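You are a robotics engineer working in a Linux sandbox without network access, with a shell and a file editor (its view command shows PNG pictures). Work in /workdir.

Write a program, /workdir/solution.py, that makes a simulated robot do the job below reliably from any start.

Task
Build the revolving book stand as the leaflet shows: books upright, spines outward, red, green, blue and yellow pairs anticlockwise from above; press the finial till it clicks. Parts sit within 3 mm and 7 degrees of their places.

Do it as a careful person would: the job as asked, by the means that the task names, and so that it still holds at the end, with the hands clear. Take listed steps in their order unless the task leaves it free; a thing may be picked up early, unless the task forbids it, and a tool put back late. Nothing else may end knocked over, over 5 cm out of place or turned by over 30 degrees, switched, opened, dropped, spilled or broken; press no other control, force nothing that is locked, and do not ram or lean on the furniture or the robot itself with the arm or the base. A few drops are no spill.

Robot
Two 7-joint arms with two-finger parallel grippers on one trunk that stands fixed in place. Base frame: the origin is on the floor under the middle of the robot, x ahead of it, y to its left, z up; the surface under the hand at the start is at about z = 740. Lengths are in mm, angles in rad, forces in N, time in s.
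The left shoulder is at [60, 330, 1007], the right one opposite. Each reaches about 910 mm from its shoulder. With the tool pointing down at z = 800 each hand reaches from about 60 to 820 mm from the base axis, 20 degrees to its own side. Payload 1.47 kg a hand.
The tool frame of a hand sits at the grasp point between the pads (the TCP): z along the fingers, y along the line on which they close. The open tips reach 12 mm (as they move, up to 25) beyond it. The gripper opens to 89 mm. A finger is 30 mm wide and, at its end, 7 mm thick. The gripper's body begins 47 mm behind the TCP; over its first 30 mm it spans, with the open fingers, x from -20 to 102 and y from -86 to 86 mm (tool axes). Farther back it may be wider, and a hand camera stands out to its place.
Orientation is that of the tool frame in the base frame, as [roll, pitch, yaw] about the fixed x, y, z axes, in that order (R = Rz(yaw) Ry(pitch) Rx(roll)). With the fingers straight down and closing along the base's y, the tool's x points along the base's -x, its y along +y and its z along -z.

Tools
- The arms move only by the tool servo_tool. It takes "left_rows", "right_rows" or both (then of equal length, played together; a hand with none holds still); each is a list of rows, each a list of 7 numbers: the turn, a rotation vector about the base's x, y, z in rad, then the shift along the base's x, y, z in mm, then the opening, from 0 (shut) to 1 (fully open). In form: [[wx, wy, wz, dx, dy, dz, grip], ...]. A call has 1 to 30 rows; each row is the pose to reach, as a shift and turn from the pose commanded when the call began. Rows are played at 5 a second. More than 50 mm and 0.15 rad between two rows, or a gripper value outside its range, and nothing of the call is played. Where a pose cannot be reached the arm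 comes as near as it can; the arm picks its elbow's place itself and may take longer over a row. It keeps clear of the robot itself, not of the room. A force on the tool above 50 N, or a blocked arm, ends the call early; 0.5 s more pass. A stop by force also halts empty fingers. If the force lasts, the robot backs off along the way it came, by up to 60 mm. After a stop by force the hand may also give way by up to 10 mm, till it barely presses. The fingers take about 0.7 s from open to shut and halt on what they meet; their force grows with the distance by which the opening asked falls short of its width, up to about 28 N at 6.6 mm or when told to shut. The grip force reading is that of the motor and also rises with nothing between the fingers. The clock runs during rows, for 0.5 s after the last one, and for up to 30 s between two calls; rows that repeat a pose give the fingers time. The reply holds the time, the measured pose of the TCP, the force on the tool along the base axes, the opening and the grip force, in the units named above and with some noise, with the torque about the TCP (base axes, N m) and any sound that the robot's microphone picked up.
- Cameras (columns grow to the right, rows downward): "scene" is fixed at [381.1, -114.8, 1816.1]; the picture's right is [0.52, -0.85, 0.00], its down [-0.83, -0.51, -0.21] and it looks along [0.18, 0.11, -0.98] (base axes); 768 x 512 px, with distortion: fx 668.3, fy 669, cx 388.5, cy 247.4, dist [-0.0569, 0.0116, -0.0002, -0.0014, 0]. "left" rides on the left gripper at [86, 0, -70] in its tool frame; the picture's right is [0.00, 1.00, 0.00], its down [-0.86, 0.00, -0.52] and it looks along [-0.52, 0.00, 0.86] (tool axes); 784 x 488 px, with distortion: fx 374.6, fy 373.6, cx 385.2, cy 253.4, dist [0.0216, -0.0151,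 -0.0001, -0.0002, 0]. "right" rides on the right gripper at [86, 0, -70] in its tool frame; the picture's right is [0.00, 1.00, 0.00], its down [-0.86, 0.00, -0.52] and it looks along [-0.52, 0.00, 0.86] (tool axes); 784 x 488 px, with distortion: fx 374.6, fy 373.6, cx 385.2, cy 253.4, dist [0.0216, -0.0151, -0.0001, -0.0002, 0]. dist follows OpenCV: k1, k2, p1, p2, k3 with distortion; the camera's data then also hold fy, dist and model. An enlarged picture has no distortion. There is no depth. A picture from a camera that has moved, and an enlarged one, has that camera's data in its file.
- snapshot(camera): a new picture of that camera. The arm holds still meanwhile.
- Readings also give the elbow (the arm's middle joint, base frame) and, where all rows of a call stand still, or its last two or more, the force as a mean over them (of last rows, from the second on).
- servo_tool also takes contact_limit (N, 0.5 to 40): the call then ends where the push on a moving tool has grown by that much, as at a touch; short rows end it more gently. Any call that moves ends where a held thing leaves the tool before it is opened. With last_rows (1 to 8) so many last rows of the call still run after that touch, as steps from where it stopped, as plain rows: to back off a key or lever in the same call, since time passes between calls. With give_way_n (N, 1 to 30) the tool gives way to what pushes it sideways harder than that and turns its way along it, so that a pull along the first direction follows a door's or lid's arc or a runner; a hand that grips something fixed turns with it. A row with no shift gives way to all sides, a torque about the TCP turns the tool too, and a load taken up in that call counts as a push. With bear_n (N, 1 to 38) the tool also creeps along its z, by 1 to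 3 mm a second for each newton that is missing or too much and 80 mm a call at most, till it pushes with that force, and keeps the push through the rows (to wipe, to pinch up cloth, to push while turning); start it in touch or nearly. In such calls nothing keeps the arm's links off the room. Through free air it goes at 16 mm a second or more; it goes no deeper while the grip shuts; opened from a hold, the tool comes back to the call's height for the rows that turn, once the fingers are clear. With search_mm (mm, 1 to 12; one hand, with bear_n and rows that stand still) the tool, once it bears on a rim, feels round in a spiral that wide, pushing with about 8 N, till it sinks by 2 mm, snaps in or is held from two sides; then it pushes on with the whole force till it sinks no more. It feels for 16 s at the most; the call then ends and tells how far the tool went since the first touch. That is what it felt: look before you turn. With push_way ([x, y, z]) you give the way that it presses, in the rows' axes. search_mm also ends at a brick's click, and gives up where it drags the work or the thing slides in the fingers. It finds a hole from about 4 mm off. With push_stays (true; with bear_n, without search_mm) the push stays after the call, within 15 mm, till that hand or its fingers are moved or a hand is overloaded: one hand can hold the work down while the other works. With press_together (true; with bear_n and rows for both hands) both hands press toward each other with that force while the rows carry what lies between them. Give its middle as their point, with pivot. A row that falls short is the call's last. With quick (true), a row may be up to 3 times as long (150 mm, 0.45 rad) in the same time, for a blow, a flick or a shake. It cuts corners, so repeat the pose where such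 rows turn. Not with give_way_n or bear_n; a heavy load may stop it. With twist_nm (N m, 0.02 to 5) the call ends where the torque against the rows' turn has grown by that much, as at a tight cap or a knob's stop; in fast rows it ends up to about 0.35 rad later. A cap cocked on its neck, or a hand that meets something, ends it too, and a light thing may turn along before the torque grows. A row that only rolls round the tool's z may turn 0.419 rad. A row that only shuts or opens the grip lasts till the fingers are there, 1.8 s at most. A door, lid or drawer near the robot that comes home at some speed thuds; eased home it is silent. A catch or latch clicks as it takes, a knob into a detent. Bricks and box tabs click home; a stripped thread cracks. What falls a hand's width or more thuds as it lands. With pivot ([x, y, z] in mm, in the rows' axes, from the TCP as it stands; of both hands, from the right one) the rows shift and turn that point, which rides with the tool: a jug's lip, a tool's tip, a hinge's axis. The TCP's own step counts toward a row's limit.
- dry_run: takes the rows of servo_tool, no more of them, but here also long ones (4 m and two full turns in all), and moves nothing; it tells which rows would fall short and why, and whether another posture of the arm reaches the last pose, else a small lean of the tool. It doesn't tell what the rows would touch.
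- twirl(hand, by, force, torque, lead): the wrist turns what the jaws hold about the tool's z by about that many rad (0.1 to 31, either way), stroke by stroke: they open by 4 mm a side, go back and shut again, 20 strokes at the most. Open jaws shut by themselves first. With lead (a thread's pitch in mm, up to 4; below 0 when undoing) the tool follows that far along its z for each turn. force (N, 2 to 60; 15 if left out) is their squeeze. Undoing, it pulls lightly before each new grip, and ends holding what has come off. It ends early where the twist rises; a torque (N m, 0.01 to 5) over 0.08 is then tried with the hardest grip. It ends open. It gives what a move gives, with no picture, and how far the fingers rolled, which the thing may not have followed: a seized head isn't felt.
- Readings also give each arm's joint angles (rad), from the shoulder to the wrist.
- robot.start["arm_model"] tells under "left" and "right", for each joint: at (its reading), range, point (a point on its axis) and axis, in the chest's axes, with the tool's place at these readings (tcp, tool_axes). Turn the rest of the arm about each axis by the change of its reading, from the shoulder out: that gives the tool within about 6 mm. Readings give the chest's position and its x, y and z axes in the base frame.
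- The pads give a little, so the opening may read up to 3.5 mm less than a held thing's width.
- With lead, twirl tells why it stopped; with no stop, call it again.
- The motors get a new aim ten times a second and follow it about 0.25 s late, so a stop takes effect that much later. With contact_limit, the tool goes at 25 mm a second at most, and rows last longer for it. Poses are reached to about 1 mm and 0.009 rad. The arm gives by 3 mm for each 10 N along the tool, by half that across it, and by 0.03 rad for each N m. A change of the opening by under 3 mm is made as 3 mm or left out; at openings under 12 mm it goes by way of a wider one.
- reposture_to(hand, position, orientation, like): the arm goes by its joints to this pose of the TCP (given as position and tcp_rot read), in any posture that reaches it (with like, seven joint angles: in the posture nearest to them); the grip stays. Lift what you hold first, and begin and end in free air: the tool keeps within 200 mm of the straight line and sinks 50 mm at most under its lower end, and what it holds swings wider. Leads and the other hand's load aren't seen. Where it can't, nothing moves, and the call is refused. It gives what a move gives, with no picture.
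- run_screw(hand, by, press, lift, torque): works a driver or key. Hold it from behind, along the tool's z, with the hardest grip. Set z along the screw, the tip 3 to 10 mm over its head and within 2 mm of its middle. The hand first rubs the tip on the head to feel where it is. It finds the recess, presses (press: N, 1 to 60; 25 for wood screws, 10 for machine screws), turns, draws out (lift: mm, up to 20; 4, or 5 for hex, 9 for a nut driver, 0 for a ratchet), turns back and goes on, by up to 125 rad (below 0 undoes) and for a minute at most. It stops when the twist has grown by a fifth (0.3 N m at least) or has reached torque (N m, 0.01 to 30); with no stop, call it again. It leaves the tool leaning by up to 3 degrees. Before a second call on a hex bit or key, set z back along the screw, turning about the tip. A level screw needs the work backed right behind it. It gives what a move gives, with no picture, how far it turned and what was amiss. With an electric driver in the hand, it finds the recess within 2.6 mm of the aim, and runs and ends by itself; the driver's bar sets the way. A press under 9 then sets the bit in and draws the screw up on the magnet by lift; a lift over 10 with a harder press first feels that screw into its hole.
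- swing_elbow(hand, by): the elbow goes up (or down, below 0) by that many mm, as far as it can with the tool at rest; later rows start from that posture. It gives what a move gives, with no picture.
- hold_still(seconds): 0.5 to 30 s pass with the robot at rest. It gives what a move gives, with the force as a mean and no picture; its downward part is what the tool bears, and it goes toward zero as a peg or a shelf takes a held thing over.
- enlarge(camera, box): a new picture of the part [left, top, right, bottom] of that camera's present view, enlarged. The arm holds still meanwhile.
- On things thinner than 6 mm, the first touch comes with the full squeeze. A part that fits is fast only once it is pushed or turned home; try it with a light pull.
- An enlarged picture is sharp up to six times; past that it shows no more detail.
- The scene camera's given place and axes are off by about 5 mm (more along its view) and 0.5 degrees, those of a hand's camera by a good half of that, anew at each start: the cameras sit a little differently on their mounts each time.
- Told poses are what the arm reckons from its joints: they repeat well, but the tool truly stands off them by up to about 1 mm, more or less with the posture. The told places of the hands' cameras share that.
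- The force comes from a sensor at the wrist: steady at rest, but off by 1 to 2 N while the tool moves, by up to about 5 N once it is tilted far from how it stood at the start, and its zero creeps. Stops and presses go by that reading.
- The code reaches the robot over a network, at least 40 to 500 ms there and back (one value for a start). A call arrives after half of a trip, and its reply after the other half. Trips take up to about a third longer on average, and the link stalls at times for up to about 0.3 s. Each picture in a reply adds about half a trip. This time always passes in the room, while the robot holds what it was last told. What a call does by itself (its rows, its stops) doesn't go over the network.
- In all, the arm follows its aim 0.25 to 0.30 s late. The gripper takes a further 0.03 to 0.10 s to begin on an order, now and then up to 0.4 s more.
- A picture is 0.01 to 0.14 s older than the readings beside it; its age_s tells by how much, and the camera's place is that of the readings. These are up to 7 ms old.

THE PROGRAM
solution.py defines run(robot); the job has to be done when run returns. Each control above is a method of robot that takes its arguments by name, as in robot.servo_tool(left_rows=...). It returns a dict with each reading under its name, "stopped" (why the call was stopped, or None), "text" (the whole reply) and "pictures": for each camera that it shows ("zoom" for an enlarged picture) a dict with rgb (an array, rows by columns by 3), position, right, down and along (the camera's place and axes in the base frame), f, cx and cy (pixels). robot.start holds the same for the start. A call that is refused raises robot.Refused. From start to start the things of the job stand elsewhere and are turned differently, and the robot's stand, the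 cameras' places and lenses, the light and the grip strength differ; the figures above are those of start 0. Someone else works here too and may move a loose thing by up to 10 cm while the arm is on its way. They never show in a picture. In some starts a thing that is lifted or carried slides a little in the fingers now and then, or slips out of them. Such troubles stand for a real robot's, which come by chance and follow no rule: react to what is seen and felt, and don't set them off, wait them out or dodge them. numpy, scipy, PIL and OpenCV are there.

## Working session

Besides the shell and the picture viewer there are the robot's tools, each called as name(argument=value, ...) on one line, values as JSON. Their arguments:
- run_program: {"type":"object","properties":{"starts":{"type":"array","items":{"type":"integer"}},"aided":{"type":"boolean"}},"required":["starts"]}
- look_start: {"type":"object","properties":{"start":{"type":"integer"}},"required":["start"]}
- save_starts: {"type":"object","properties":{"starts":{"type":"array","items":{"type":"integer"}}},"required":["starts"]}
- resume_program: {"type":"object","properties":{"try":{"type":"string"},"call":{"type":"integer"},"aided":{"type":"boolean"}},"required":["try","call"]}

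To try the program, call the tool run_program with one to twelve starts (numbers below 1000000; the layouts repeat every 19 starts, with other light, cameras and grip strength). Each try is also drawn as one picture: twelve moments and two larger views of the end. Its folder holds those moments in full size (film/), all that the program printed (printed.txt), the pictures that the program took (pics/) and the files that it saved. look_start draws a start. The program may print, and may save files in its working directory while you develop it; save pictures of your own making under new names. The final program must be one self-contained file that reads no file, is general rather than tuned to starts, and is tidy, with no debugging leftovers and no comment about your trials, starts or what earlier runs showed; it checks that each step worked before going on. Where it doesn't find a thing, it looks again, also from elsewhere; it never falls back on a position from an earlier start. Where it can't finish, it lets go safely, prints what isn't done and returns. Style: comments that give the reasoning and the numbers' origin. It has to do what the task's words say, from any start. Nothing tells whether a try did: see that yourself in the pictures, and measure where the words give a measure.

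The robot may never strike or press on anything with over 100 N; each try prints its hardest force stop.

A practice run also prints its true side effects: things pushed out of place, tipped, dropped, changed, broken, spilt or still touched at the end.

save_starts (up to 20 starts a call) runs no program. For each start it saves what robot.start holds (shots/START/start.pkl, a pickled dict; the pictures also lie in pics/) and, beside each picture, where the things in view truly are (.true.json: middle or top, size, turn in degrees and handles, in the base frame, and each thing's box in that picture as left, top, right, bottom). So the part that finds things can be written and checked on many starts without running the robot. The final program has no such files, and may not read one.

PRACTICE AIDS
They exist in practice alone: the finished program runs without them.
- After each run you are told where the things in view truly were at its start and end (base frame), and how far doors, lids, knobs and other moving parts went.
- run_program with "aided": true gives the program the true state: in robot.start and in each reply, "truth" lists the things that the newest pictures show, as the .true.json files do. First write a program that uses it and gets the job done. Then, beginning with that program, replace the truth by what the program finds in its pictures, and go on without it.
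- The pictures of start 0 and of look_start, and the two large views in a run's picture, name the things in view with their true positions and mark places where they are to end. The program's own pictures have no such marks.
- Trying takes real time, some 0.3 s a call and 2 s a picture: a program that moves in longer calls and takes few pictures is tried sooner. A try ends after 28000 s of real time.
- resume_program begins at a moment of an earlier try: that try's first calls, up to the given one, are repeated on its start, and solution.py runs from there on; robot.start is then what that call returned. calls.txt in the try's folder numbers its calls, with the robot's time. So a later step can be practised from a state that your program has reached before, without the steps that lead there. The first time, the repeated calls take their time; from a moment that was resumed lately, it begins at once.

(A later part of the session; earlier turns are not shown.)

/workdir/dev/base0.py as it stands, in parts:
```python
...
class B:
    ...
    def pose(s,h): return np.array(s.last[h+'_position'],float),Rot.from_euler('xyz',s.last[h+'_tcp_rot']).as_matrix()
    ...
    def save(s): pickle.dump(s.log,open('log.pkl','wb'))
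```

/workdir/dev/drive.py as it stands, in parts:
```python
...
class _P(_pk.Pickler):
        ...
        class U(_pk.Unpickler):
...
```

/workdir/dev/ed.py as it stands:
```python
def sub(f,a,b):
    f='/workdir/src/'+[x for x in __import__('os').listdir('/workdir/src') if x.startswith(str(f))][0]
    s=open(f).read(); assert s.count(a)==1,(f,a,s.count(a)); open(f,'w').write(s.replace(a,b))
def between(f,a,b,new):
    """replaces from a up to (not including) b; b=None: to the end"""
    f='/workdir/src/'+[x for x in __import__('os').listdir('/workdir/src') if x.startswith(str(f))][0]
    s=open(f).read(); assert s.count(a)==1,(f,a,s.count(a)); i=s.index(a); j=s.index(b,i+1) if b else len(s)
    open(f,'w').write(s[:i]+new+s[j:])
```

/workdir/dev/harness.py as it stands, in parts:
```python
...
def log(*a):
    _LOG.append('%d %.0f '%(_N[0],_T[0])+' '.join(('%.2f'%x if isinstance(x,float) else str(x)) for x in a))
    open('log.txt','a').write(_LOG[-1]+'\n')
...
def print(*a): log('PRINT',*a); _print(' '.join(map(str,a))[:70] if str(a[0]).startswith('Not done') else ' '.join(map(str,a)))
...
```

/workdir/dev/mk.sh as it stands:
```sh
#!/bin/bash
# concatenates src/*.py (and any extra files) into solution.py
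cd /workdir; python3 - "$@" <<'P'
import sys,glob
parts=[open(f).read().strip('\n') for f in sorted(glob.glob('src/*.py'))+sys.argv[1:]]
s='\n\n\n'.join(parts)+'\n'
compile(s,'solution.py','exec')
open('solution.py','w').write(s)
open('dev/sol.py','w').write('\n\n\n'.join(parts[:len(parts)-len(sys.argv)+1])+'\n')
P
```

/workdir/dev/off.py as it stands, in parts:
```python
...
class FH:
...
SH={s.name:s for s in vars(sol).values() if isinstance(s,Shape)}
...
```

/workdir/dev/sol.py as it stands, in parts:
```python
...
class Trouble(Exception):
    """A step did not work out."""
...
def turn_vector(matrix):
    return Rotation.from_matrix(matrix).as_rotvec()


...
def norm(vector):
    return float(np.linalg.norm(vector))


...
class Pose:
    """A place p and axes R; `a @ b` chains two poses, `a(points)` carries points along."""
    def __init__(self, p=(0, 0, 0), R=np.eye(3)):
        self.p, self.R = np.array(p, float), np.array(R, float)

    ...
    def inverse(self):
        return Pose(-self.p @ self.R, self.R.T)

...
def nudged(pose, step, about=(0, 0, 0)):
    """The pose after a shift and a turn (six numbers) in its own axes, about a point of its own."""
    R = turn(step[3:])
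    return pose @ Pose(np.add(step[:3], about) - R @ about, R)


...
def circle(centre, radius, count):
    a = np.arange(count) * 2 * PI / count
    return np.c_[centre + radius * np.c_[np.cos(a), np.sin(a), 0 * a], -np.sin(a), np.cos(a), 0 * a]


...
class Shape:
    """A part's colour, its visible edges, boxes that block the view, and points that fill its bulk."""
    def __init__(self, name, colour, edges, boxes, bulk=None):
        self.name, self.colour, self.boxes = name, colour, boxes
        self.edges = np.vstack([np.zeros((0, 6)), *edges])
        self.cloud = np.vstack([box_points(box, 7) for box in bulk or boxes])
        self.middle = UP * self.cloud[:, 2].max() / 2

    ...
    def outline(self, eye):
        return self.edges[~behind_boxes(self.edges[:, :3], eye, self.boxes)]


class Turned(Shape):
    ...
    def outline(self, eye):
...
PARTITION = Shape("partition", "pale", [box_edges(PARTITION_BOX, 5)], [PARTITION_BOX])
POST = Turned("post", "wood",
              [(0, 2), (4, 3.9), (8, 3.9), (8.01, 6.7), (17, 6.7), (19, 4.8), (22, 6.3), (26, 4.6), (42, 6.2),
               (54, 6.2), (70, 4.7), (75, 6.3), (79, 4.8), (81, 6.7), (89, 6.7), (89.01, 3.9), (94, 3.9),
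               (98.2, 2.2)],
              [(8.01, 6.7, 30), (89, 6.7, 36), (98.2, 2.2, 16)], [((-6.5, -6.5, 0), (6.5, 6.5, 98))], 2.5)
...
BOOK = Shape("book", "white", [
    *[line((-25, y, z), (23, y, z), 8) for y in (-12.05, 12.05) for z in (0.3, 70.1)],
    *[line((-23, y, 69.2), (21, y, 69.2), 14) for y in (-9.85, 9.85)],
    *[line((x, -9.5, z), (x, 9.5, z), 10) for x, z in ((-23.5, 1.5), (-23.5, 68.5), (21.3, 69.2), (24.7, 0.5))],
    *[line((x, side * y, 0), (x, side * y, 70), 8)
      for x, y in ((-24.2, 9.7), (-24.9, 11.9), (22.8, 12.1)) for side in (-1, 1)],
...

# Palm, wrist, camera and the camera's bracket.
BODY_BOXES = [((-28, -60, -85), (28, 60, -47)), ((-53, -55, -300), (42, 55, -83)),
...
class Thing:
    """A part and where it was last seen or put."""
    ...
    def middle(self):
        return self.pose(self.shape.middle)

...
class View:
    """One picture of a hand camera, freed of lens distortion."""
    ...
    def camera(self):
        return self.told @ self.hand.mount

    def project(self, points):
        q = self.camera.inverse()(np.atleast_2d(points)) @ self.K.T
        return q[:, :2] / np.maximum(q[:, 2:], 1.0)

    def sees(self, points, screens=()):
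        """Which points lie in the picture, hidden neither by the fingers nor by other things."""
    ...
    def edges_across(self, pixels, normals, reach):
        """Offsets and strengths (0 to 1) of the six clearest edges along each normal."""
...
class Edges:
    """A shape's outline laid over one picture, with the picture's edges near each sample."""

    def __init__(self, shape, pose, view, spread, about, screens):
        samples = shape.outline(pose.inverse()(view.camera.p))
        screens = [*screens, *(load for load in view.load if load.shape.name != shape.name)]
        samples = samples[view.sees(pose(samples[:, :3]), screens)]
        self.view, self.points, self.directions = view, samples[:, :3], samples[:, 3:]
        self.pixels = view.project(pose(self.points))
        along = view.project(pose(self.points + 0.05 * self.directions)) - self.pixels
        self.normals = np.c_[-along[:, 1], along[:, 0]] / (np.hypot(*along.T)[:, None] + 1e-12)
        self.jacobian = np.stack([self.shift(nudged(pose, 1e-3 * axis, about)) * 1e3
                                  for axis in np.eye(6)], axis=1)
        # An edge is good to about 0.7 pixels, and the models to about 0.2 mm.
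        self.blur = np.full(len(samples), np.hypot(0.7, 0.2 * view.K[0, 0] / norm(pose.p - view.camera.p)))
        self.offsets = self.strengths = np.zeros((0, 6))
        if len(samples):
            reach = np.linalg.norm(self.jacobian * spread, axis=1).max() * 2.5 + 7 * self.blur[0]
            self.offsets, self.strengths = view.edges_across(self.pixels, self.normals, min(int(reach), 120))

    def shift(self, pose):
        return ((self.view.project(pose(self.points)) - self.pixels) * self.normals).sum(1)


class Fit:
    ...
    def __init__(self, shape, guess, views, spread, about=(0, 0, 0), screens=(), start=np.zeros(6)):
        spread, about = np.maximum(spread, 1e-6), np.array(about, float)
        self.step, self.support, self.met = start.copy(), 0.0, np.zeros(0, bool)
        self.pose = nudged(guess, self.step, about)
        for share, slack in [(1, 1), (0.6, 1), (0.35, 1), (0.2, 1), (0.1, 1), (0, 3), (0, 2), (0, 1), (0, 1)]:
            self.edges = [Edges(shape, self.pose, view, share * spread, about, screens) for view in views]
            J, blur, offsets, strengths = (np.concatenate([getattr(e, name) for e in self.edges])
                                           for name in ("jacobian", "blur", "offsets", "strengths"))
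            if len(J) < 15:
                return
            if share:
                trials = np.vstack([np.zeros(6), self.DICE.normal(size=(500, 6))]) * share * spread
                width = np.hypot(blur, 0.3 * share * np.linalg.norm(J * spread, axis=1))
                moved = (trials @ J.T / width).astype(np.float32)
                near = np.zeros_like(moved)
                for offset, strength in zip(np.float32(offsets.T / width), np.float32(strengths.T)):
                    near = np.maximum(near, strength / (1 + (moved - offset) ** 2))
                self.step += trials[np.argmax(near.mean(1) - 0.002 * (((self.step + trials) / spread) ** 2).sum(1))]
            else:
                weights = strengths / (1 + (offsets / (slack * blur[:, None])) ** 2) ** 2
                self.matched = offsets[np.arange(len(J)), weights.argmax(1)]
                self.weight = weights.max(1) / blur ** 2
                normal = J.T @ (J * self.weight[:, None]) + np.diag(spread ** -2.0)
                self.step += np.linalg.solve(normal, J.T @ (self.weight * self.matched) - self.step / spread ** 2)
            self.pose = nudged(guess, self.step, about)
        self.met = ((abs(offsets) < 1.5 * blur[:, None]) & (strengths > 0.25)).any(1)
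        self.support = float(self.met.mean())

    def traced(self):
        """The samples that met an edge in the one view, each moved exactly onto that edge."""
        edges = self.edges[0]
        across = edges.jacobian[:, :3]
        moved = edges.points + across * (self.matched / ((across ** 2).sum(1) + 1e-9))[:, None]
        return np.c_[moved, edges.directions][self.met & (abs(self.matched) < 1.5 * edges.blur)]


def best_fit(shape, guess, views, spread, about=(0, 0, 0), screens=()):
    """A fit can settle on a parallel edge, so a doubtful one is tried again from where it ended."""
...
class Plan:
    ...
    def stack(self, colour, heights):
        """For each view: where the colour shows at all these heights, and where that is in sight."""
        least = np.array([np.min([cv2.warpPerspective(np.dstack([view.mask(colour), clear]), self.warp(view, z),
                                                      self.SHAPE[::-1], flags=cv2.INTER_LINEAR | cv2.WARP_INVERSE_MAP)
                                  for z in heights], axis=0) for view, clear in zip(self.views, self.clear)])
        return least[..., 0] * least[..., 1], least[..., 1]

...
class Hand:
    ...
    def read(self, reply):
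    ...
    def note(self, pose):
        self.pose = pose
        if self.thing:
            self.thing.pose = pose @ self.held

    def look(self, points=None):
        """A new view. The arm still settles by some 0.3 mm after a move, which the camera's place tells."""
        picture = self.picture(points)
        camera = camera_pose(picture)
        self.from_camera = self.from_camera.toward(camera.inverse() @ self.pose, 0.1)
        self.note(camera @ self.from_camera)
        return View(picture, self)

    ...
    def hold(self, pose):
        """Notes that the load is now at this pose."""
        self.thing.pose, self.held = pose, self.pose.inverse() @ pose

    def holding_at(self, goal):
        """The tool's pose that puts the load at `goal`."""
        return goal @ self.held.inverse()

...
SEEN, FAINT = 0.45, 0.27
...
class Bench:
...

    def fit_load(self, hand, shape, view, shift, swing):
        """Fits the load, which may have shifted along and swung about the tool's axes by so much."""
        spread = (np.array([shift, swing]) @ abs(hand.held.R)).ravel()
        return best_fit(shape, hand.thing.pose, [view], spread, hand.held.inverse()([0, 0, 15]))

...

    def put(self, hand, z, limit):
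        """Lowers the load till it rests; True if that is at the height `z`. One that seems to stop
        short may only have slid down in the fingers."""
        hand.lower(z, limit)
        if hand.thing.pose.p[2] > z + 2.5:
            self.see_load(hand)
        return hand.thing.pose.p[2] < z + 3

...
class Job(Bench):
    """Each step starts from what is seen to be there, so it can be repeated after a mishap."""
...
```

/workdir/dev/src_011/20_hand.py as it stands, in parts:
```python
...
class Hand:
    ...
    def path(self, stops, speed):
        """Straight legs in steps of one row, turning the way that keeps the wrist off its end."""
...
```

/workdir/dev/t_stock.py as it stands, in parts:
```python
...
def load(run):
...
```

```bash
cd /workdir && python3 - <<'E'
import sys; sys.path.insert(0,'dev')
from ed import *
sub(14,'''            if len(J) < 15:
                return
''','''            if len(J) < 4:
                return
''')
sub(14,'self.support = float(self.met.mean())','self.support = float(self.met.sum() / max(len(J), 25))')
sub(14,'''    def shift(self, pose):
        return ((self.view''','''    def nearness(self):
        """How many samples lie on a clear edge, counting near misses in part."""
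        return (self.strengths / (1 + (self.offsets / (2 * self.blur[:, None])) ** 2)).max(1).sum()

    def shift(self, pose):
        return ((self.view''')
between(30,'    def fit_load(self','    def put(self','''    def fit_load(self, hand, shape, view, shift, swing, guess=None):
        """Fits the load, which may have shifted along and swung about the tool's axes by so much."""
        spread = (np.array([shift, swing]) @ abs(hand.held.R)).ravel()
        return best_fit(shape, guess or hand.thing.pose, [view], spread, hand.held.inverse()(PADS))

    def trace_load(self, hand):
        """Notes where the load's crosswise edges show before it is lifted, to tell a slide by."""
        shape = hand.thing.shape
        fit = self.fit_load(hand, shape, hand.look(hand.thing.cloud), [0.4, 0.5, 0.4], [0.005] * 3)
        edges = shape.edges
        if fit.support > SEEN:
            hand.hold(fit.pose)
            edges = fit.traced()
        hand.trace = Shape(shape.name, None, [edges[abs(edges[:, 3:] @ hand.held.R[1]) > 0.6]], [], shape.boxes)

    def see_load(self, hand):
        """Measures how the load sits now. Edges abound, so a slide is believed only if it explains
        three further samples, and any other shift, as from a knock, only if it explains ten."""
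        view, rated = hand.look(hand.thing.cloud), []
        slid = max((hand.slid(by) for by in np.arange(0.6, 18, 0.3)),
                   key=lambda pose: Edges(hand.trace, pose, view, np.zeros(6), PADS, ()).nearness())
        for doubt, guess, shift, swing in ((0, None, 0.2, 0.002), (3, slid, 0.4, 0.005), (10, None, 3, 0.06)):
            fit = self.fit_load(hand, hand.trace, view, [shift, 0, shift], [0, swing, 0], guess)
            rated.append((fit.met.sum() - doubt, fit.pose))
        hand.hold(max(rated, key=lambda pair: pair[0])[1])
        fit = self.fit_load(hand, hand.thing.shape, view, [0, 0.4, 0], [0.005, 0, 0.005])
        if fit.support < FAINT:
            raise Trouble(f"the {hand.thing} does not sit in the fingers as it should")
        hand.hold(fit.pose)

''')
sub(20,'''    def holding_at(self''','''    def slid(self, by):
        """Where the load would be after sliding by about so many mm. It sinks, and if it hangs to
        one side it swings down too; friction holds it as if at 19 mm from the pads' middle."""
        down = -self.pose.R[2] * (1, 0, 1)
        swing = np.cross(self.held(self.thing.shape.middle) - PADS, down) * (0, 1, 0) / 19 ** 2
        return nudged(self.pose, np.r_[down, swing] * by / (1 + 50 * norm(swing)), PADS) @ self.held

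    def holding_at(self''')
sub(12,'# Palm, wrist, camera','PADS = np.array([0.0, 0.0, 15.0])    # the middle of a grip\n# Palm, wrist, camera')
E
dev/mk.sh; cd dev; cat > t_load.py <<'E'
from off import *
G=pickle.load(open('/tmp/loads.pkl','rb'))
def play(g,verbose=False):
    h=FH(); h.__class__=Hand; h.mount=Pose(*g['mount']); h.balance=g['balance']; b=Job.__new__(Job); out=[]
    for k,e in enumerate(g['views'][:4]):
        h.opening=e['opening']
        if not k: h.pose=Pose(*e['tool']); h.thing=Thing(SH[e['load'][0]],Pose(),g['name'].split()[0] if 'book' in g['name'] else None); h.hold(Pose(*e['load'][1:]))
        h.note(Pose(*e['tool'])); h.look=lambda p=None: View(dict(e['pic'],rgb=cv2.imdecode(e['jpg'],1)),h)
        try: (b.see_load if k else b.trace_load)(h)
        except Trouble: print('TROUBLE',end=' ')
        if not k: h0=h.held
        out.append(np.r_[(h.held(h.thing.shape.middle)-h0(h.thing.shape.middle))[[0,2]],np.degrees(turn_vector(h.held.R@h0.R.T))[1]])
    return out,len(h.trace.edges)
if __name__=='__main__':
  t0=time.time(); bad=0
  for i,g in enumerate(G):
    if sys.argv[1:] and str(i) not in sys.argv: continue
    out,n=play(g); v0=g['views'][0]; T=[(v['true']-v0['true'])[[0,2]] for v in g['views'][:4]]
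    T=[t if np.isfinite(t[0]) else (v['est']-v0['est'])[[0,2]] for t,v in zip(T,g['views'])]
    if sys.argv[1:] or any(abs(t[1]-o[1])>1.9 or (abs(o).max()>1 and abs(t-o[:2]).max()>1.25) for t,o in zip(T,out)):
        bad+=1; print(i,g['run'][:3]+g['run'][9:],g['name'],n,' | '.join('%s%s%.1f,%.1f e%.1f,%.1f,%.1f'%('*'*v['touched'],'t?'[int(np.isnan(v['true'][0]+v0['true'][0]))],*t,*o) for v,t,o in list(zip(g['views'],T,out))[1:]))
  print(bad,time.time()-t0)
E
export OMP_NUM_THREADS=1; python3 t_load.py
```

```text
65 01434 green book 47 t0.8,4.4 e2.1,3.8,5.9 | t1.2,4.0 e1.9,4.0,6.0
97 01631 partition 19 t-0.3,0.5 e-0.1,1.8,1.1 | t0.2,0.8 e-0.1,1.8,1.2
215 01645 partition 20 t0.1,4.4 e-0.0,3.0,0.1 | t0.1,4.0 e0.0,2.9,0.0
236 01646 partition 21 t-0.7,6.7 e0.1,7.0,-0.0 | t-0.7,11.4 e0.3,12.3,-0.3 | *t2.6,10.9 e3.0,17.1,2.8
248 01646 blue book 25 t-0.9,-0.1 e-0.0,1.2,-0.8 | t-2.0,1.7 e-1.3,3.4,-3.6
251 01646 yellow book 30 ?-1.3,0.0 e-1.3,2.3,-3.1 | ?-1.3,-0.2 e-1.3,2.3,-3.1 | *?-1.4,-0.5 e-1.4,2.1,-3.1
257 02046 partition 20 t-0.8,3.2 e0.3,2.6,-0.2 | t-1.2,2.6 e0.3,2.6,-0.2
325 02049 blue book 25 t-0.0,-0.6 e-0.0,1.0,-0.7 | t-0.2,-0.3 e-0.0,1.1,-0.7
336 02050 post 50 t-0.1,0.5 e-1.1,2.4,2.1 | t-0.1,-0.3 e-1.1,2.4,2.1
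339 02050 post 48 t0.3,-1.0 e-1.0,2.1,2.2 | t0.1,-0.2 e-1.1,2.1,2.2
360 02051 post 50 ?0.3,-0.1 e-1.6,1.7,1.9 | ?0.3,-0.1 e-1.6,1.8,1.9
369 02051 top deck 89 t-0.3,2.6 e0.4,2.8,0.4 | *t0.2,2.5 e2.2,0.4,0.6
376 02052 partition 20 t-1.5,12.8 e-0.2,-0.1,-0.0 | t-1.4,12.9 e-0.2,-0.1,-0.1
377 02052 partition 9 t-1.0,0.6 e-0.4,6.1,-0.5 | t-0.2,-0.3 e-0.4,6.1,-0.5 | *t0.2,0.1 e-0.5,6.0,-0.5
401 02057 partition 10 t1.4,0.3 e0.1,3.9,0.2 | t2.1,0.5 e0.0,3.9,0.1
15 269.4065775871277
```

```bash
cd /workdir/dev; cat > v_load.py <<'E'
from t_load import *
out=[];lab=[]
for a in sys.argv[1:]:
    g=G[int(a)]; h=FH(); h.mount=Pose(*g['mount']); h.balance=g['balance']; sh=SH[g['views'][0]['load'][0]]
    held=Pose(*g['views'][0]['tool']).inverse()@Pose(*g['views'][0]['fit'])
    for k,e in enumerate(g['views'][:3]):
        h.pose=Pose(*e['tool']); h.opening=e['opening']; v=View(dict(e['pic'],rgb=cv2.imdecode(e['jpg'],1)),h)
        P=h.pose@held; S=sh.outline(P.inverse()(v.camera.p)); X=P(S[:,:3]); U=v.project(X[v.sees(X)&(abs(S[:,3:]@held.R[1])>.6)]); img=v.rgb.copy()
        w=45 if sh in(PARTITION,POST) else 110; c=int(U[:,0].mean())
        for u in U[::3]: cv2.circle(img,tuple(np.round(u*16).astype(int).tolist()),10,(255,0,255),-1,cv2.LINE_AA,4)
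        out.append(np.pad(img[:,c-w:c+w],((0,0),(0,2+10*(k==2)),(0,0))))
cv2.imwrite('a.png',cv2.resize(np.hstack(out)[...,::-1],None,fx=1.15,fy=1.15))
E
python3 v_load.py 376 377 401 97 336 282
```

```text
(no output)
```

View /workdir/dev/a.png

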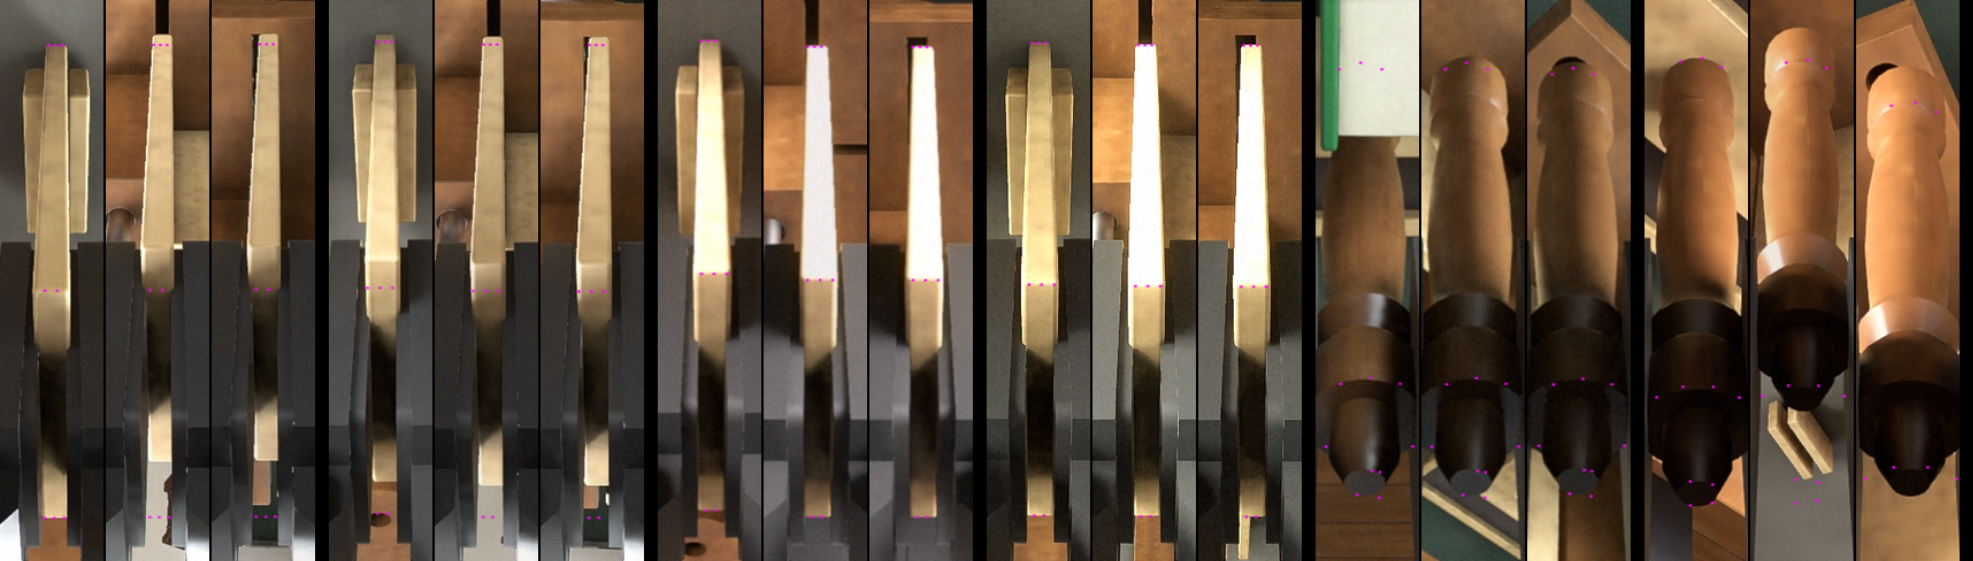

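```bash
cd /workdir && python3 - <<'E'
import sys; sys.path.insert(0,'dev')
from ed import *
between(14,'    def traced(self):','def best_fit','''    def traced(self):
        """The samples in the one view, with those that met an edge moved exactly onto it."""
        edges = self.edges[0]
        across, by = edges.jacobian[:, :3], self.matched * (self.met & (abs(self.matched) < 1.5 * edges.blur))
        return np.c_[edges.points + across * (by / ((across ** 2).sum(1) + 1e-9))[:, None], edges.directions]


''')
between(30,'        view, rated = hand.look(hand.thing.cloud), []','        hand.hold(max(rated','''        view, slides, rated = hand.look(hand.thing.cloud), np.arange(0.9, 18, 0.3), []
        nearness = np.array([Edges(hand.trace, hand.slid(by), view, np.zeros(6), PADS, ()).nearness() for by in slides])
        nearness *= nearness == ndimage.maximum_filter1d(nearness, 7)
        for doubt, by, play in [(0, 0, 0.2), *[(3, by, 0.3 + 0.1 * by) for by in slides[nearness.argsort()[-3:]]],
                                (10, 0, 3)]:
            fit = self.fit_load(hand, hand.trace, view, [play, 0, play], [0, play / 70, 0], hand.slid(by))
            rated.append((fit.met.sum() - doubt, fit.pose))
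''')
E
dev/mk.sh; cd dev; python3 - <<'E'
s=open('t_load.py').read()
s=s[:s.index("if __name__")]+'''
def one(i):
    out,n=play(G[i]); return out,n
if __name__=='__main__':
  from multiprocessing import Pool
  t0=time.time(); I=[int(a) for a in sys.argv[1:]] or [i for i,g in enumerate(G) if 'deck' not in g['name'] and 'ring' not in g['name'] or i in(369,373)]
  R=dict(zip(I,Pool(2).map(one,I,4))); pickle.dump(R,open('/tmp/load_res.pkl','wb')); E={}
  for i in I:
    g=G[i]; out,n=R[i]; v0=g['views'][0]; T=[(v['true']-v0['true'])[[0,2]] for v in g['views'][:4]]
    T=[t if np.isfinite(t[0]) else (v['est']-v0['est'])[[0,2]] for t,v in zip(T,g['views'])]
    if sys.argv[1:] or any(abs(t[1]-o[1])>1.9 or (abs(o).max()>1 and abs(t-o[:2]).max()>1.25) for t,o in zip(T,out)):
        print(i,g['run'][:3]+g['run'][9:],g['name'],n,'err0 %.1f,%.1f'%tuple((v0['true']-v0['est'])[[0,2]]),' | '.join('%s%s%.1f,%.1f e%.1f,%.1f,%.1f'%('*'*v['touched'],'t?'[int(np.isnan(v['true'][0]+v0['true'][0]))],*t,*o) for v,t,o in list(zip(g['views'],T,out))[1:]))
  print(time.time()-t0)
'''
open('t_load.py','w').write(s)
E
export OMP_NUM_THREADS=1 OPENBLAS_NUM_THREADS=1; python3 t_load.py
```

```text
5 01431 partition 24 err0 0.0,-0.6 t3.2,1.1 e1.9,8.1,1.7
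7 01431 partition 24 err0 0.5,1.3 t0.2,-0.0 e0.6,1.3,1.4
26 01432 blue book 35 err0 0.2,-0.5 t-0.3,-0.1 e-1.0,2.0,0.7 | t-0.1,-0.3 e-1.0,2.0,0.6
38 01433 post 31 err0 -0.7,0.3 t-0.1,-0.3 e0.1,-0.0,0.1 | t0.9,-0.7 e-0.9,1.1,0.7
39 01433 post 34 err0 -0.3,-0.4 t-0.2,0.0 e-0.5,1.2,1.9 | t0.1,-0.1 e-0.4,1.2,1.9
42 01433 red book 35 err0 0.3,-0.0 t-0.9,-1.0 e0.1,0.1,-0.0 | t-0.5,-0.4 e1.0,0.2,-2.4
46 01433 blue book 35 err0 -0.3,-0.2 t0.4,-0.3 e-0.1,-0.1,0.1 | t-0.0,-0.4 e-3.4,3.6,-4.0
48 01433 yellow book 35 err0 nan,nan ?0.1,0.1 e0.1,1.3,-0.9 | ?-0.0,0.1 e0.0,1.4,-1.0
61 01434 post 31 err0 -0.3,-0.7 t0.1,0.5 e-1.6,1.9,1.1 | t-0.4,0.5 e-1.5,1.9,1.1
81 01436 post 48 err0 0.7,-0.7 t-0.1,0.2 e-1.0,1.9,2.1 | t-0.5,1.1 e-1.0,1.9,2.1
91 01436 finial 28 err0 nan,nan ?0.0,-0.0 e-1.1,1.7,3.1
215 01645 partition 24 err0 -0.3,-0.7 t0.1,4.4 e-0.0,3.0,0.1 | t0.1,4.0 e0.0,2.9,0.0
223 01645 red book 35 err0 0.6,-0.4 t-0.3,1.0 e-1.1,2.4,-2.4 | t-1.1,1.4 e-1.1,2.4,-2.3
226 01645 green book 35 err0 0.0,-0.6 t-0.1,0.4 e-0.2,-0.3,0.4 | t-1.2,2.1 e-2.7,5.0,-3.6
229 01645 yellow book 35 err0 nan,nan ?-0.0,0.0 e-0.0,0.0,0.0 | ?0.1,0.1 e-0.0,1.5,-1.2
236 01646 partition 24 err0 0.3,0.5 t-0.7,6.7 e0.4,6.8,-0.5 | t-0.7,11.4 e0.4,12.1,-0.5 | *t2.6,10.9 e4.0,10.8,4.6
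241 01646 post 31 err0 nan,nan ?0.1,0.0 e-3.9,14.6,-4.8 | ?0.2,0.0 e-3.8,14.7,-4.7
244 01646 red book 35 err0 0.4,-0.3 t0.1,-0.1 e-1.2,2.8,0.9 | t0.8,-0.1 e-1.3,2.9,0.9
247 01646 blue book 35 err0 0.8,-0.6 t-1.5,2.2 e-2.0,4.4,-2.8 | t-1.6,2.0 e-2.0,4.5,-2.9
248 01646 blue book 35 err0 0.5,-0.3 t-0.9,-0.1 e-0.1,-0.0,0.2 | t-2.0,1.7 e-2.1,4.3,-2.6
251 01646 yellow book 35 err0 nan,nan ?-1.3,0.0 e-1.9,4.0,-3.0 | ?-1.3,-0.2 e-1.8,4.1,-3.1 | *?-1.4,-0.5 e-1.9,4.1,-3.2
257 02046 partition 24 err0 0.2,-0.4 t-0.8,3.2 e0.4,2.5,-0.3 | t-1.2,2.6 e0.5,2.5,-0.4
284 02047 red book 35 err0 0.6,-0.3 t-0.9,0.2 e-0.0,-0.0,-0.0 | t-0.1,-0.0 e-11.3,6.7,-17.5
286 02047 green book 51 err0 0.8,-0.5 t-0.5,-0.1 e-0.4,1.1,0.7 | t-1.2,-0.2 e-0.5,1.1,0.7
289 02047 blue book 35 err0 0.7,-0.2 t-0.6,-0.2 e0.0,0.3,-0.2 | t-0.0,-0.5 e-4.4,4.1,-7.4 | *t-0.4,-0.5 e-6.3,5.1,-9.6
290 02047 blue book 35 err0 1.0,0.0 t-0.9,0.1 e0.0,0.1,-0.0 | t-0.6,-0.3 e-4.4,0.3,-5.5
315 02049 partition 23 err0 -0.3,-1.1 t0.8,0.9 e0.1,-0.0,0.1 | t0.9,-0.1 e-5.3,9.8,2.9
320 02049 red book 35 err0 0.9,-0.2 t0.0,0.4 e0.0,0.2,-0.1 | t-0.8,-0.6 e-12.6,7.8,-17.5
327 02049 yellow book 35 err0 nan,nan ?-0.3,1.4 e-0.0,-0.2,0.3 | ?-0.3,1.5 e-11.7,6.7,-16.8
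339 02050 post 48 err0 0.1,0.2 t0.3,-1.0 e-1.0,2.1,2.1 | t0.1,-0.2 e-1.0,2.1,2.1
346 02050 yellow book 35 err0 nan,nan ?0.0,0.0 e-0.1,-0.2,0.2 | ?0.0,0.0 e-0.0,1.5,-0.7
353 02051 partition 24 err0 nan,nan ?0.1,-0.1 e0.1,-0.1,0.0 | ?0.2,5.7 e-1.6,14.5,4.9
377 02052 partition 24 err0 0.1,5.6 t-1.0,0.6 e-0.5,6.2,-0.1 | t-0.2,-0.3 e-0.5,6.3,-0.1 | *t0.2,0.1 e-5.4,16.7,-5.0
390 02053 red book 51 err0 -0.2,-0.5 t0.4,0.3 e-0.1,0.0,0.0 | t1.1,-0.2 e-0.7,0.4,1.5
408 02057 post 33 err0 nan,nan ?0.0,0.0 e-1.8,2.1,1.3 | ?-0.1,0.0 e-1.9,2.1,1.3
429 02059 red book 35 err0 -0.4,-0.7 t-0.7,2.5 e-0.7,-0.4,-0.2 | t-0.9,1.9 e-1.4,2.8,-3.7 | *t-1.3,1.5 e-1.4,2.8,-3.7
435 02059 blue book 35 err0 -0.5,-0.6 t0.4,0.3 e-1.0,2.0,0.9 | t0.8,0.0 e-0.9,2.0,0.9
436 02059 blue book 35 err0 0.3,-0.3 t-0.2,0.5 e0.0,0.1,-0.1 | t-0.1,-0.1 e-3.3,2.0,-10.9
451 02061 red book 35 err0 0.0,-0.5 t0.4,-0.5 e0.1,1.3,-0.9 | t0.2,0.2 e0.0,1.4,-1.0
471 02062 red book 35 err0 -0.1,-0.1 t-0.7,-0.2 e-0.0,0.1,-0.0 | t-0.2,-0.5 e-9.5,4.8,-17.6
472 02062 red book 35 err0 1.0,-0.0 t-1.0,-0.7 e-0.0,-0.0,0.2 | t-1.6,-0.2 e-8.0,3.5,-17.4
475 02062 blue book 35 err0 -0.2,-0.3 t1.1,-0.5 e0.0,-0.0,-0.1 | t1.6,-0.4 e-5.5,5.1,-6.9
183.6673460006714
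```

```bash
cd /workdir/dev; sed -i 's/U\[::3\]/U[::1]/; s/else 110/else 85/' v_load.py; python3 v_load.py 429 431 451
```

```text
(no output)
```

View /workdir/dev/a.png

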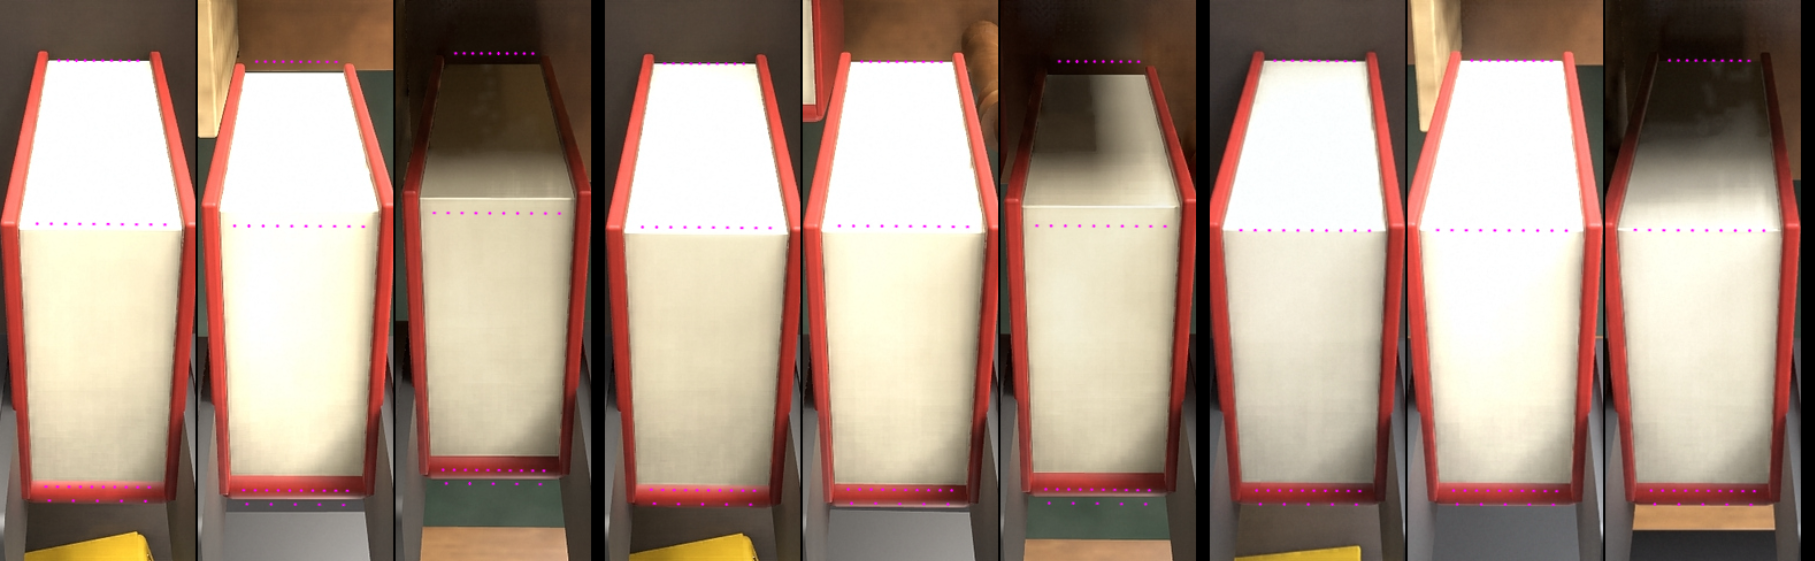

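```bash
cd /workdir && python3 - <<'E'
import sys; sys.path.insert(0,'dev')
from ed import *
between(14,'\n    def traced(self):','def best_fit','\n\n')
sub(14,'''    def shift(self, pose):
        return ((self.view''','''    def traced(self):
        """The samples that have a clear edge within about a millimetre, each moved exactly onto it."""
        worth = self.strengths / (1 + (self.offsets / (5 * self.blur[:, None])) ** 2)
        across, by = self.jacobian[:, :3], self.offsets[np.arange(len(worth)), worth.argmax(1)]
        moved = self.points + across * (by / ((across ** 2).sum(1) + 1e-9))[:, None]
        return np.c_[moved, self.directions][worth.max(1) > 0.4]

    def shift(self, pose):
        return ((self.view''')
between(30,'        shape = hand.thing.shape\n        fit = self.fit_load(hand, shape, hand.look','    def see_load','''        shape, view = hand.thing.shape, hand.look(hand.thing.cloud)
        fit = self.fit_load(hand, shape, view, [0.4, 0.5, 0.4], [0.005] * 3)
        if fit.support > SEEN:
            hand.hold(fit.pose)
        for edges in (Edges(shape, hand.thing.pose, view).traced(), shape.edges):
            hand.trace = Shape(shape.name, None, [edges[abs(edges[:, 3:] @ hand.held.R[1]) > 0.6]], [], shape.boxes)
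            if len(hand.trace.edges) > 12:
                break

''')
sub(30,"Edges(hand.trace, hand.slid(by), view, np.zeros(6), PADS, ())","Edges(hand.trace, hand.slid(by), view)")
sub(14,"def __init__(self, shape, pose, view, spread, about, screens):","def __init__(self, shape, pose, view, spread=0, about=(0, 0, 0), screens=()):")
E
dev/mk.sh; cd dev; export OMP_NUM_THREADS=1 OPENBLAS_NUM_THREADS=1; python3 t_load.py | cut -c1-150
```

```text
5 01431 partition 21 err0 0.0,-0.6 t3.2,1.1 e1.9,8.1,1.7
46 01433 blue book 22 err0 -0.3,-0.2 t0.4,-0.3 e-0.1,0.1,-0.0 | t-0.0,-0.4 e-2.9,2.9,-4.4
160 01639 post 48 err0 -0.3,-0.4 t0.8,0.6 e-1.9,2.7,1.5 | t0.5,0.1 e-1.8,2.7,1.5
164 01639 green book 25 err0 0.1,0.0 t0.2,-0.2 e-0.0,1.1,-0.9 | t0.2,0.1 e-0.0,1.2,-0.9
215 01645 partition 20 err0 -0.3,-0.7 t0.1,4.4 e-1.5,5.8,0.8 | t0.1,4.0 e-1.5,5.9,0.8
225 01645 green book 32 err0 0.7,-0.4 t-0.3,0.4 e0.0,0.1,-0.1 | t-0.4,-0.4 e-0.6,1.6,0.1
226 01645 green book 25 err0 0.0,-0.6 t-0.1,0.4 e0.0,0.8,-0.7 | t-1.2,2.1 e-1.4,3.4,-5.3
227 01645 blue book 30 err0 1.0,-0.3 t-0.4,-0.2 e-0.6,1.6,0.2 | t-0.8,-0.4 e-0.6,1.7,0.2
236 01646 partition 21 err0 0.3,0.5 t-0.7,6.7 e0.4,6.8,-0.5 | t-0.7,11.4 e0.4,12.1,-0.5 | *t2.6,10.9 e3.4,18.3,1.7
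246 01646 green book 32 err0 0.8,-0.3 t-0.8,-0.5 e-0.8,1.9,0.2 | t-0.3,-0.1 e-0.7,2.0,0.3
251 01646 yellow book 23 err0 nan,nan ?-1.3,0.0 e-0.6,2.6,-4.8 | ?-1.3,-0.2 e-0.6,2.5,-4.8 | *?-1.4,-0.5 e-0.6,2.5,-4.8
257 02046 partition 20 err0 0.2,-0.4 t-0.8,3.2 e0.4,2.5,-0.3 | t-1.2,2.6 e0.5,2.5,-0.4
265 02046 red book 14 err0 0.3,-0.4 t-1.6,2.7 e-0.8,5.6,-7.7 | t-1.7,2.6 e-0.7,5.6,-7.6
277 02047 partition 14 err0 nan,nan ?0.1,5.9 e-2.0,10.0,1.0 | ?0.1,5.9 e-2.0,10.0,1.1
320 02049 red book 28 err0 0.9,-0.2 t0.0,0.4 e0.0,0.1,-0.0 | t-0.8,-0.6 e-11.8,6.0,-17.6
354 02051 partition 14 err0 0.2,0.2 t-0.5,4.6 e0.3,4.9,0.8 | t-0.1,5.1 e0.2,5.0,0.7 | *t-0.0,4.6 e3.0,12.0,2.7
377 02052 partition 32 err0 0.1,5.6 t-1.0,0.6 e-0.3,6.1,-0.0 | t-0.2,-0.3 e-0.4,6.2,-0.0 | *t0.2,0.1 e-7.5,18.5,-2.7
413 02057 blue book 28 err0 0.8,-0.5 t-0.6,-0.0 e0.0,0.0,-0.1 | t-0.4,-0.2 e-2.5,1.5,-2.4
429 02059 red book 35 err0 -0.4,-0.7 t-0.7,2.5 e-0.7,-0.4,-0.2 | t-0.9,1.9 e-1.7,3.6,-3.6 | *t-1.3,1.5 e-1.7,3.6,-3.6
178.59229707717896
```

```bash
cd /workdir/dev; cat > f_load.py <<'E'
from t_load import *
def sides(v,px,n,d):
    at=np.float32(np.stack([px-d*n,px+d*n],-2)); return cv2.remap(v.smooth,at[...,0].reshape(len(at),-1),at[...,1].reshape(len(at),-1),cv2.INTER_LINEAR,borderMode=cv2.BORDER_REPLICATE).reshape(at.shape[:-1]+(3,))
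R=[]
for i,g in enumerate(G):
    v0=g['views'][0]; sh=SH[v0['load'][0]]
    if sh not in(BOOK,POST,PARTITION) or any(np.nanmax(abs(np.r_[0,v['true']-v0['true'],v['est']-v0['est']]))>1.4 for v in g['views'][:3]): continue
    h=FH(); h.mount=Pose(*g['mount']); h.balance=g['balance']; held=Pose(*v0['tool']).inverse()@Pose(*v0['fit'])
    for k,e in enumerate(g['views'][:3]):
        h.pose=Pose(*e['tool']); h.opening=e['opening']; v=View(dict(e['pic'],rgb=cv2.imdecode(e['jpg'],1)),h)
        if not k:
            ed=Edges(sh,h.pose@held,v).traced(); tr=Shape(sh.name,None,[ed[abs(ed[:,3:]@held.R[1])>.6]],[],sh.boxes)
            E0=Edges(tr,h.pose@held,v)
            if len(E0.points)<5: break
            S0=sides(v,E0.pixels,E0.normals,3); s0=(E0.strengths*(abs(E0.offsets)<1)).max(1); continue
        E=Edges(tr,h.pose@held,v)
        if len(E.points)!=len(E0.points): continue
        for shift in (0,-20,20,-40):
            o,s=v.edges_across(E.pixels+shift*E.normals,E.normals,9)
            S=sides(v,E.pixels[:,None]+(o+shift)[...,None]*E.normals[:,None],E.normals[:,None],3)
            for a in range(len(o)):
                for b in range(6):
                    if s[a,b]>0: R.append([[BOOK,POST,PARTITION].index(sh),abs(o[a,b]+shift)/E.blur[0],s0[a],s[a,b],*S0[a].ravel(),*S[a,b].ravel(),E.blur[0]])
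np.save('/tmp/feat.npy',np.array(R))
E
python3 f_load.py; cat > f2.py <<'E'
import numpy as np; np.set_printoptions(precision=1,suppress=True,linewidth=170)
A=np.load('/tmp/feat.npy')
for k,nm in enumerate(['book','post','partition']):
    R=A[A[:,0]==k]; pos=R[:,1]<1.5; neg=R[:,1]>3; b=R[:,-1].mean(); w=(72-6*b)/(3*b)
    a,c=np.log(R[:,4:10].reshape(-1,2,3)+10),np.log(R[:,10:16].reshape(-1,2,3)+10)
    d=a-c; chroma=np.linalg.norm(d-d.mean(2,keepdims=True),axis=2)
    ga,gc=a[:,1]-a[:,0],c[:,1]-c[:,0]; cos=(ga*gc).sum(1)/np.linalg.norm(ga,axis=1)/np.linalg.norm(gc,axis=1)
    print(nm,pos.sum(),neg.sum(),b)
    def tab(n,x,e,m=True):
        P,N=np.histogram(x[pos&m],e)[0],np.histogram(x[neg&m],e)[0]; print('  ',n,np.log((P+1)/(N+1)*w),(100*P/pos.sum()).astype(int))
    tab('strength',R[:,3],[0,.15,.3,.45,.6,.75,.85,1]); tab('cos',cos,[-1,-.8,0,.8,.95,.99,1]); tab('chroma min',chroma.min(1),[0,.03,.06,.1,.15,.25,2]); tab('chroma max',chroma.max(1),[0,.06,.1,.15,.25,.5,2]); tab('contrast',np.linalg.norm(gc,axis=1),[0,.1,.2,.4,.8,1.5,9]); tab('lum min',abs(d.mean(2)).min(1),[0,.1,.2,.4,.8,9])
    m=R[:,3]>.45; tab('S cos',cos,[-1,-.8,0,.8,.95,.99,1],m); tab('S chroma min',chroma.min(1),[0,.03,.06,.1,.15,.25,2],m)
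E
python3 f2.py
```

```text
book 9223 38401 1.0478559960912515
   strength [-1.3 -0.6  0.1  0.9  1.8  2.3  2.7] [ 1  1  2  4 10 16 63]
   cos [-0.1  0.6  1.1  1.8  2.7  3.1] [ 5  6 11 16 30 28]
   chroma min [2.9 2.1 2.  1.6 1.1 0.2] [29 18 18 12 11  8]
   chroma max [4.1 3.  2.5 2.6 1.7 0.2] [11  9 12 19 35 12]
   contrast [-0.5 -0.1  0.7  1.8  2.6  3.7] [ 2  3  7 24 36 25]
   lum min [2.1 1.5 1.3 1.3 1.5] [36 15 17 19 10]
   S cos [0.6 1.  1.6 2.7 3.6 4.3] [ 4  5 10 15 29 27]
   S chroma min [3.9 3.  2.7 2.3 1.8 0.7] [27 18 17 11 11  8]
post 3610 7877 1.1110269180076568
   strength [-0.5  0.5  1.   2.1  2.9  3.1  3.8] [ 2  3  3  9 17 17 45]
   cos [1.9 2.  2.3 2.4 2.3 2.7] [31  6  7 14 19 20]
   chroma min [2.8 2.4 2.1 2.1 2.  1.2] [22 24 21 15 11  4]
   chroma max [2.9 2.6 2.3 2.1 2.2 1.9] [ 3  7 15 30 33  8]
   contrast [-1.5  0.1  1.3  2.5  3.4  3.5] [ 0  2  9 23 33 29]
   lum min [2.1 2.  2.1 2.4 2.2] [17 15 23 30 13]
   S cos [2.8 2.8 3.3 3.2 3.2 3.8] [30  5  5 11 17 19]
   S chroma min [4.  3.3 3.1 3.  2.7 2. ] [21 21 18 14 10  4]
partition 2803 13676 0.9599345141384408
   strength [-1.4 -1.1 -0.6 -0.1  1.3  2.8  3.7] [ 1  1  2  2  5 13 73]
   cos [-0.2  0.8  1.8  2.7  2.   1.8] [ 7  5 14 41 19 11]
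   chroma min [1.8 1.6 1.6 1.1 0.8 1.6] [43 21 15  5  6  9]
   chroma max [1.6 1.5 2.1 0.6 1.6 2.8] [12  5 11 11 40 17]
   contrast [-0.6 -0.4  0.9  2.2  2.4  3.9] [ 3  3 11 23 15 43]
   lum min [1.7 1.7 1.4 1.4 0.7] [35 23 20 18  1]
   S cos [0.6 1.9 2.8 3.7 3.1 3. ] [ 6  4 13 40 18 10]
   S chroma min [3.1 2.8 2.7 1.9 1.3 2.3] [39 20 14  4  5  9]
```

```bash
cd /workdir && python3 - <<'E'
import sys; sys.path.insert(0,'dev')
from ed import *
between(14,'    def nearness(self):','    def traced(self)','''    def evidence(self):
        """How many samples lie on a strong edge. Faint edges are everywhere, and count little."""
        return (self.strengths ** 2 / (1 + (self.offsets / (2.5 * self.blur[:, None])) ** 2)).max(1).sum()

''')
between(30,'        view, slides, rated = hand.look','        hand.hold(max(rated','''        view, slides, rated = hand.look(hand.thing.cloud), np.arange(1.2, 18, 0.3), []
        evidence = np.array([Edges(hand.trace, hand.slid(by), view).evidence() for by in slides])
        evidence *= evidence == ndimage.maximum_filter1d(evidence, 7)
        for doubt, by, play in [(0, 0, 0.2), (8, 0, 2.5),
                                *[(3 + 0.1 * by, by, 0.2 + 0.06 * by) for by in slides[evidence.argsort()[-3:]]]]:
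            fit = self.fit_load(hand, hand.trace, view, [play, 0, play], [0, play / 70, 0], hand.slid(by))
            rated.append((fit.edges[0].evidence() - doubt - 0.3 * fit.stretch, fit.pose))
''')
sub(14,'''        self.support = float(self.met.sum() / max(len(J), 25))''','''        self.support, self.stretch = float(self.met.sum() / max(len(J), 25)), ((self.step / spread) ** 2).sum()''')
sub(14,'''self.step, self.support, self.met = start.copy(), 0.0, np.zeros(0, bool)''','''self.step, self.support, self.stretch = start.copy(), 0.0, 0.0''')
sub(12,'0.0, 15.0])    # the middle','0.0, 18.0])    # the middle')
E
dev/mk.sh; cd dev; export OMP_NUM_THREADS=1 OPENBLAS_NUM_THREADS=1; python3 t_load.py | cut -c1-150
```

```text
164 01639 green book 25 err0 0.1,0.0 t0.2,-0.2 e0.0,1.1,-1.0 | t0.2,0.1 e0.0,1.1,-1.0
215 01645 partition 21 err0 -0.3,-0.7 t0.1,4.4 e-0.0,3.0,0.1 | t0.1,4.0 e0.0,2.9,0.0
226 01645 green book 25 err0 0.0,-0.6 t-0.1,0.4 e-0.0,0.1,-0.0 | t-1.2,2.1 e-1.8,3.8,-4.6
236 01646 partition 21 err0 0.3,0.5 t-0.7,6.7 e0.1,7.0,-0.0 | t-0.7,11.4 e0.4,12.2,-0.4 | *t2.6,10.9 e3.2,16.9,2.7
248 01646 blue book 25 err0 0.5,-0.3 t-0.9,-0.1 e-0.0,0.0,-0.0 | t-2.0,1.7 e-1.2,3.2,-3.6
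251 01646 yellow book 23 err0 nan,nan ?-1.3,0.0 e-1.3,3.2,-3.7 | ?-1.3,-0.2 e-1.3,3.4,-3.8 | *?-1.4,-0.5 e-1.4,3.4,-3.9
257 02046 partition 20 err0 0.2,-0.4 t-0.8,3.2 e0.3,2.6,-0.2 | t-1.2,2.6 e0.3,2.6,-0.2
377 02052 partition 32 err0 0.1,5.6 t-1.0,0.6 e-0.3,6.1,-0.0 | t-0.2,-0.3 e-0.4,6.2,-0.0 | *t0.2,0.1 e-0.5,6.0,0.0
429 02059 red book 35 err0 -0.4,-0.7 t-0.7,2.5 e-1.3,2.1,-3.3 | t-0.9,1.9 e-1.4,2.9,-3.8 | *t-1.3,1.5 e-1.4,3.0,-3.7
175.72124099731445
```

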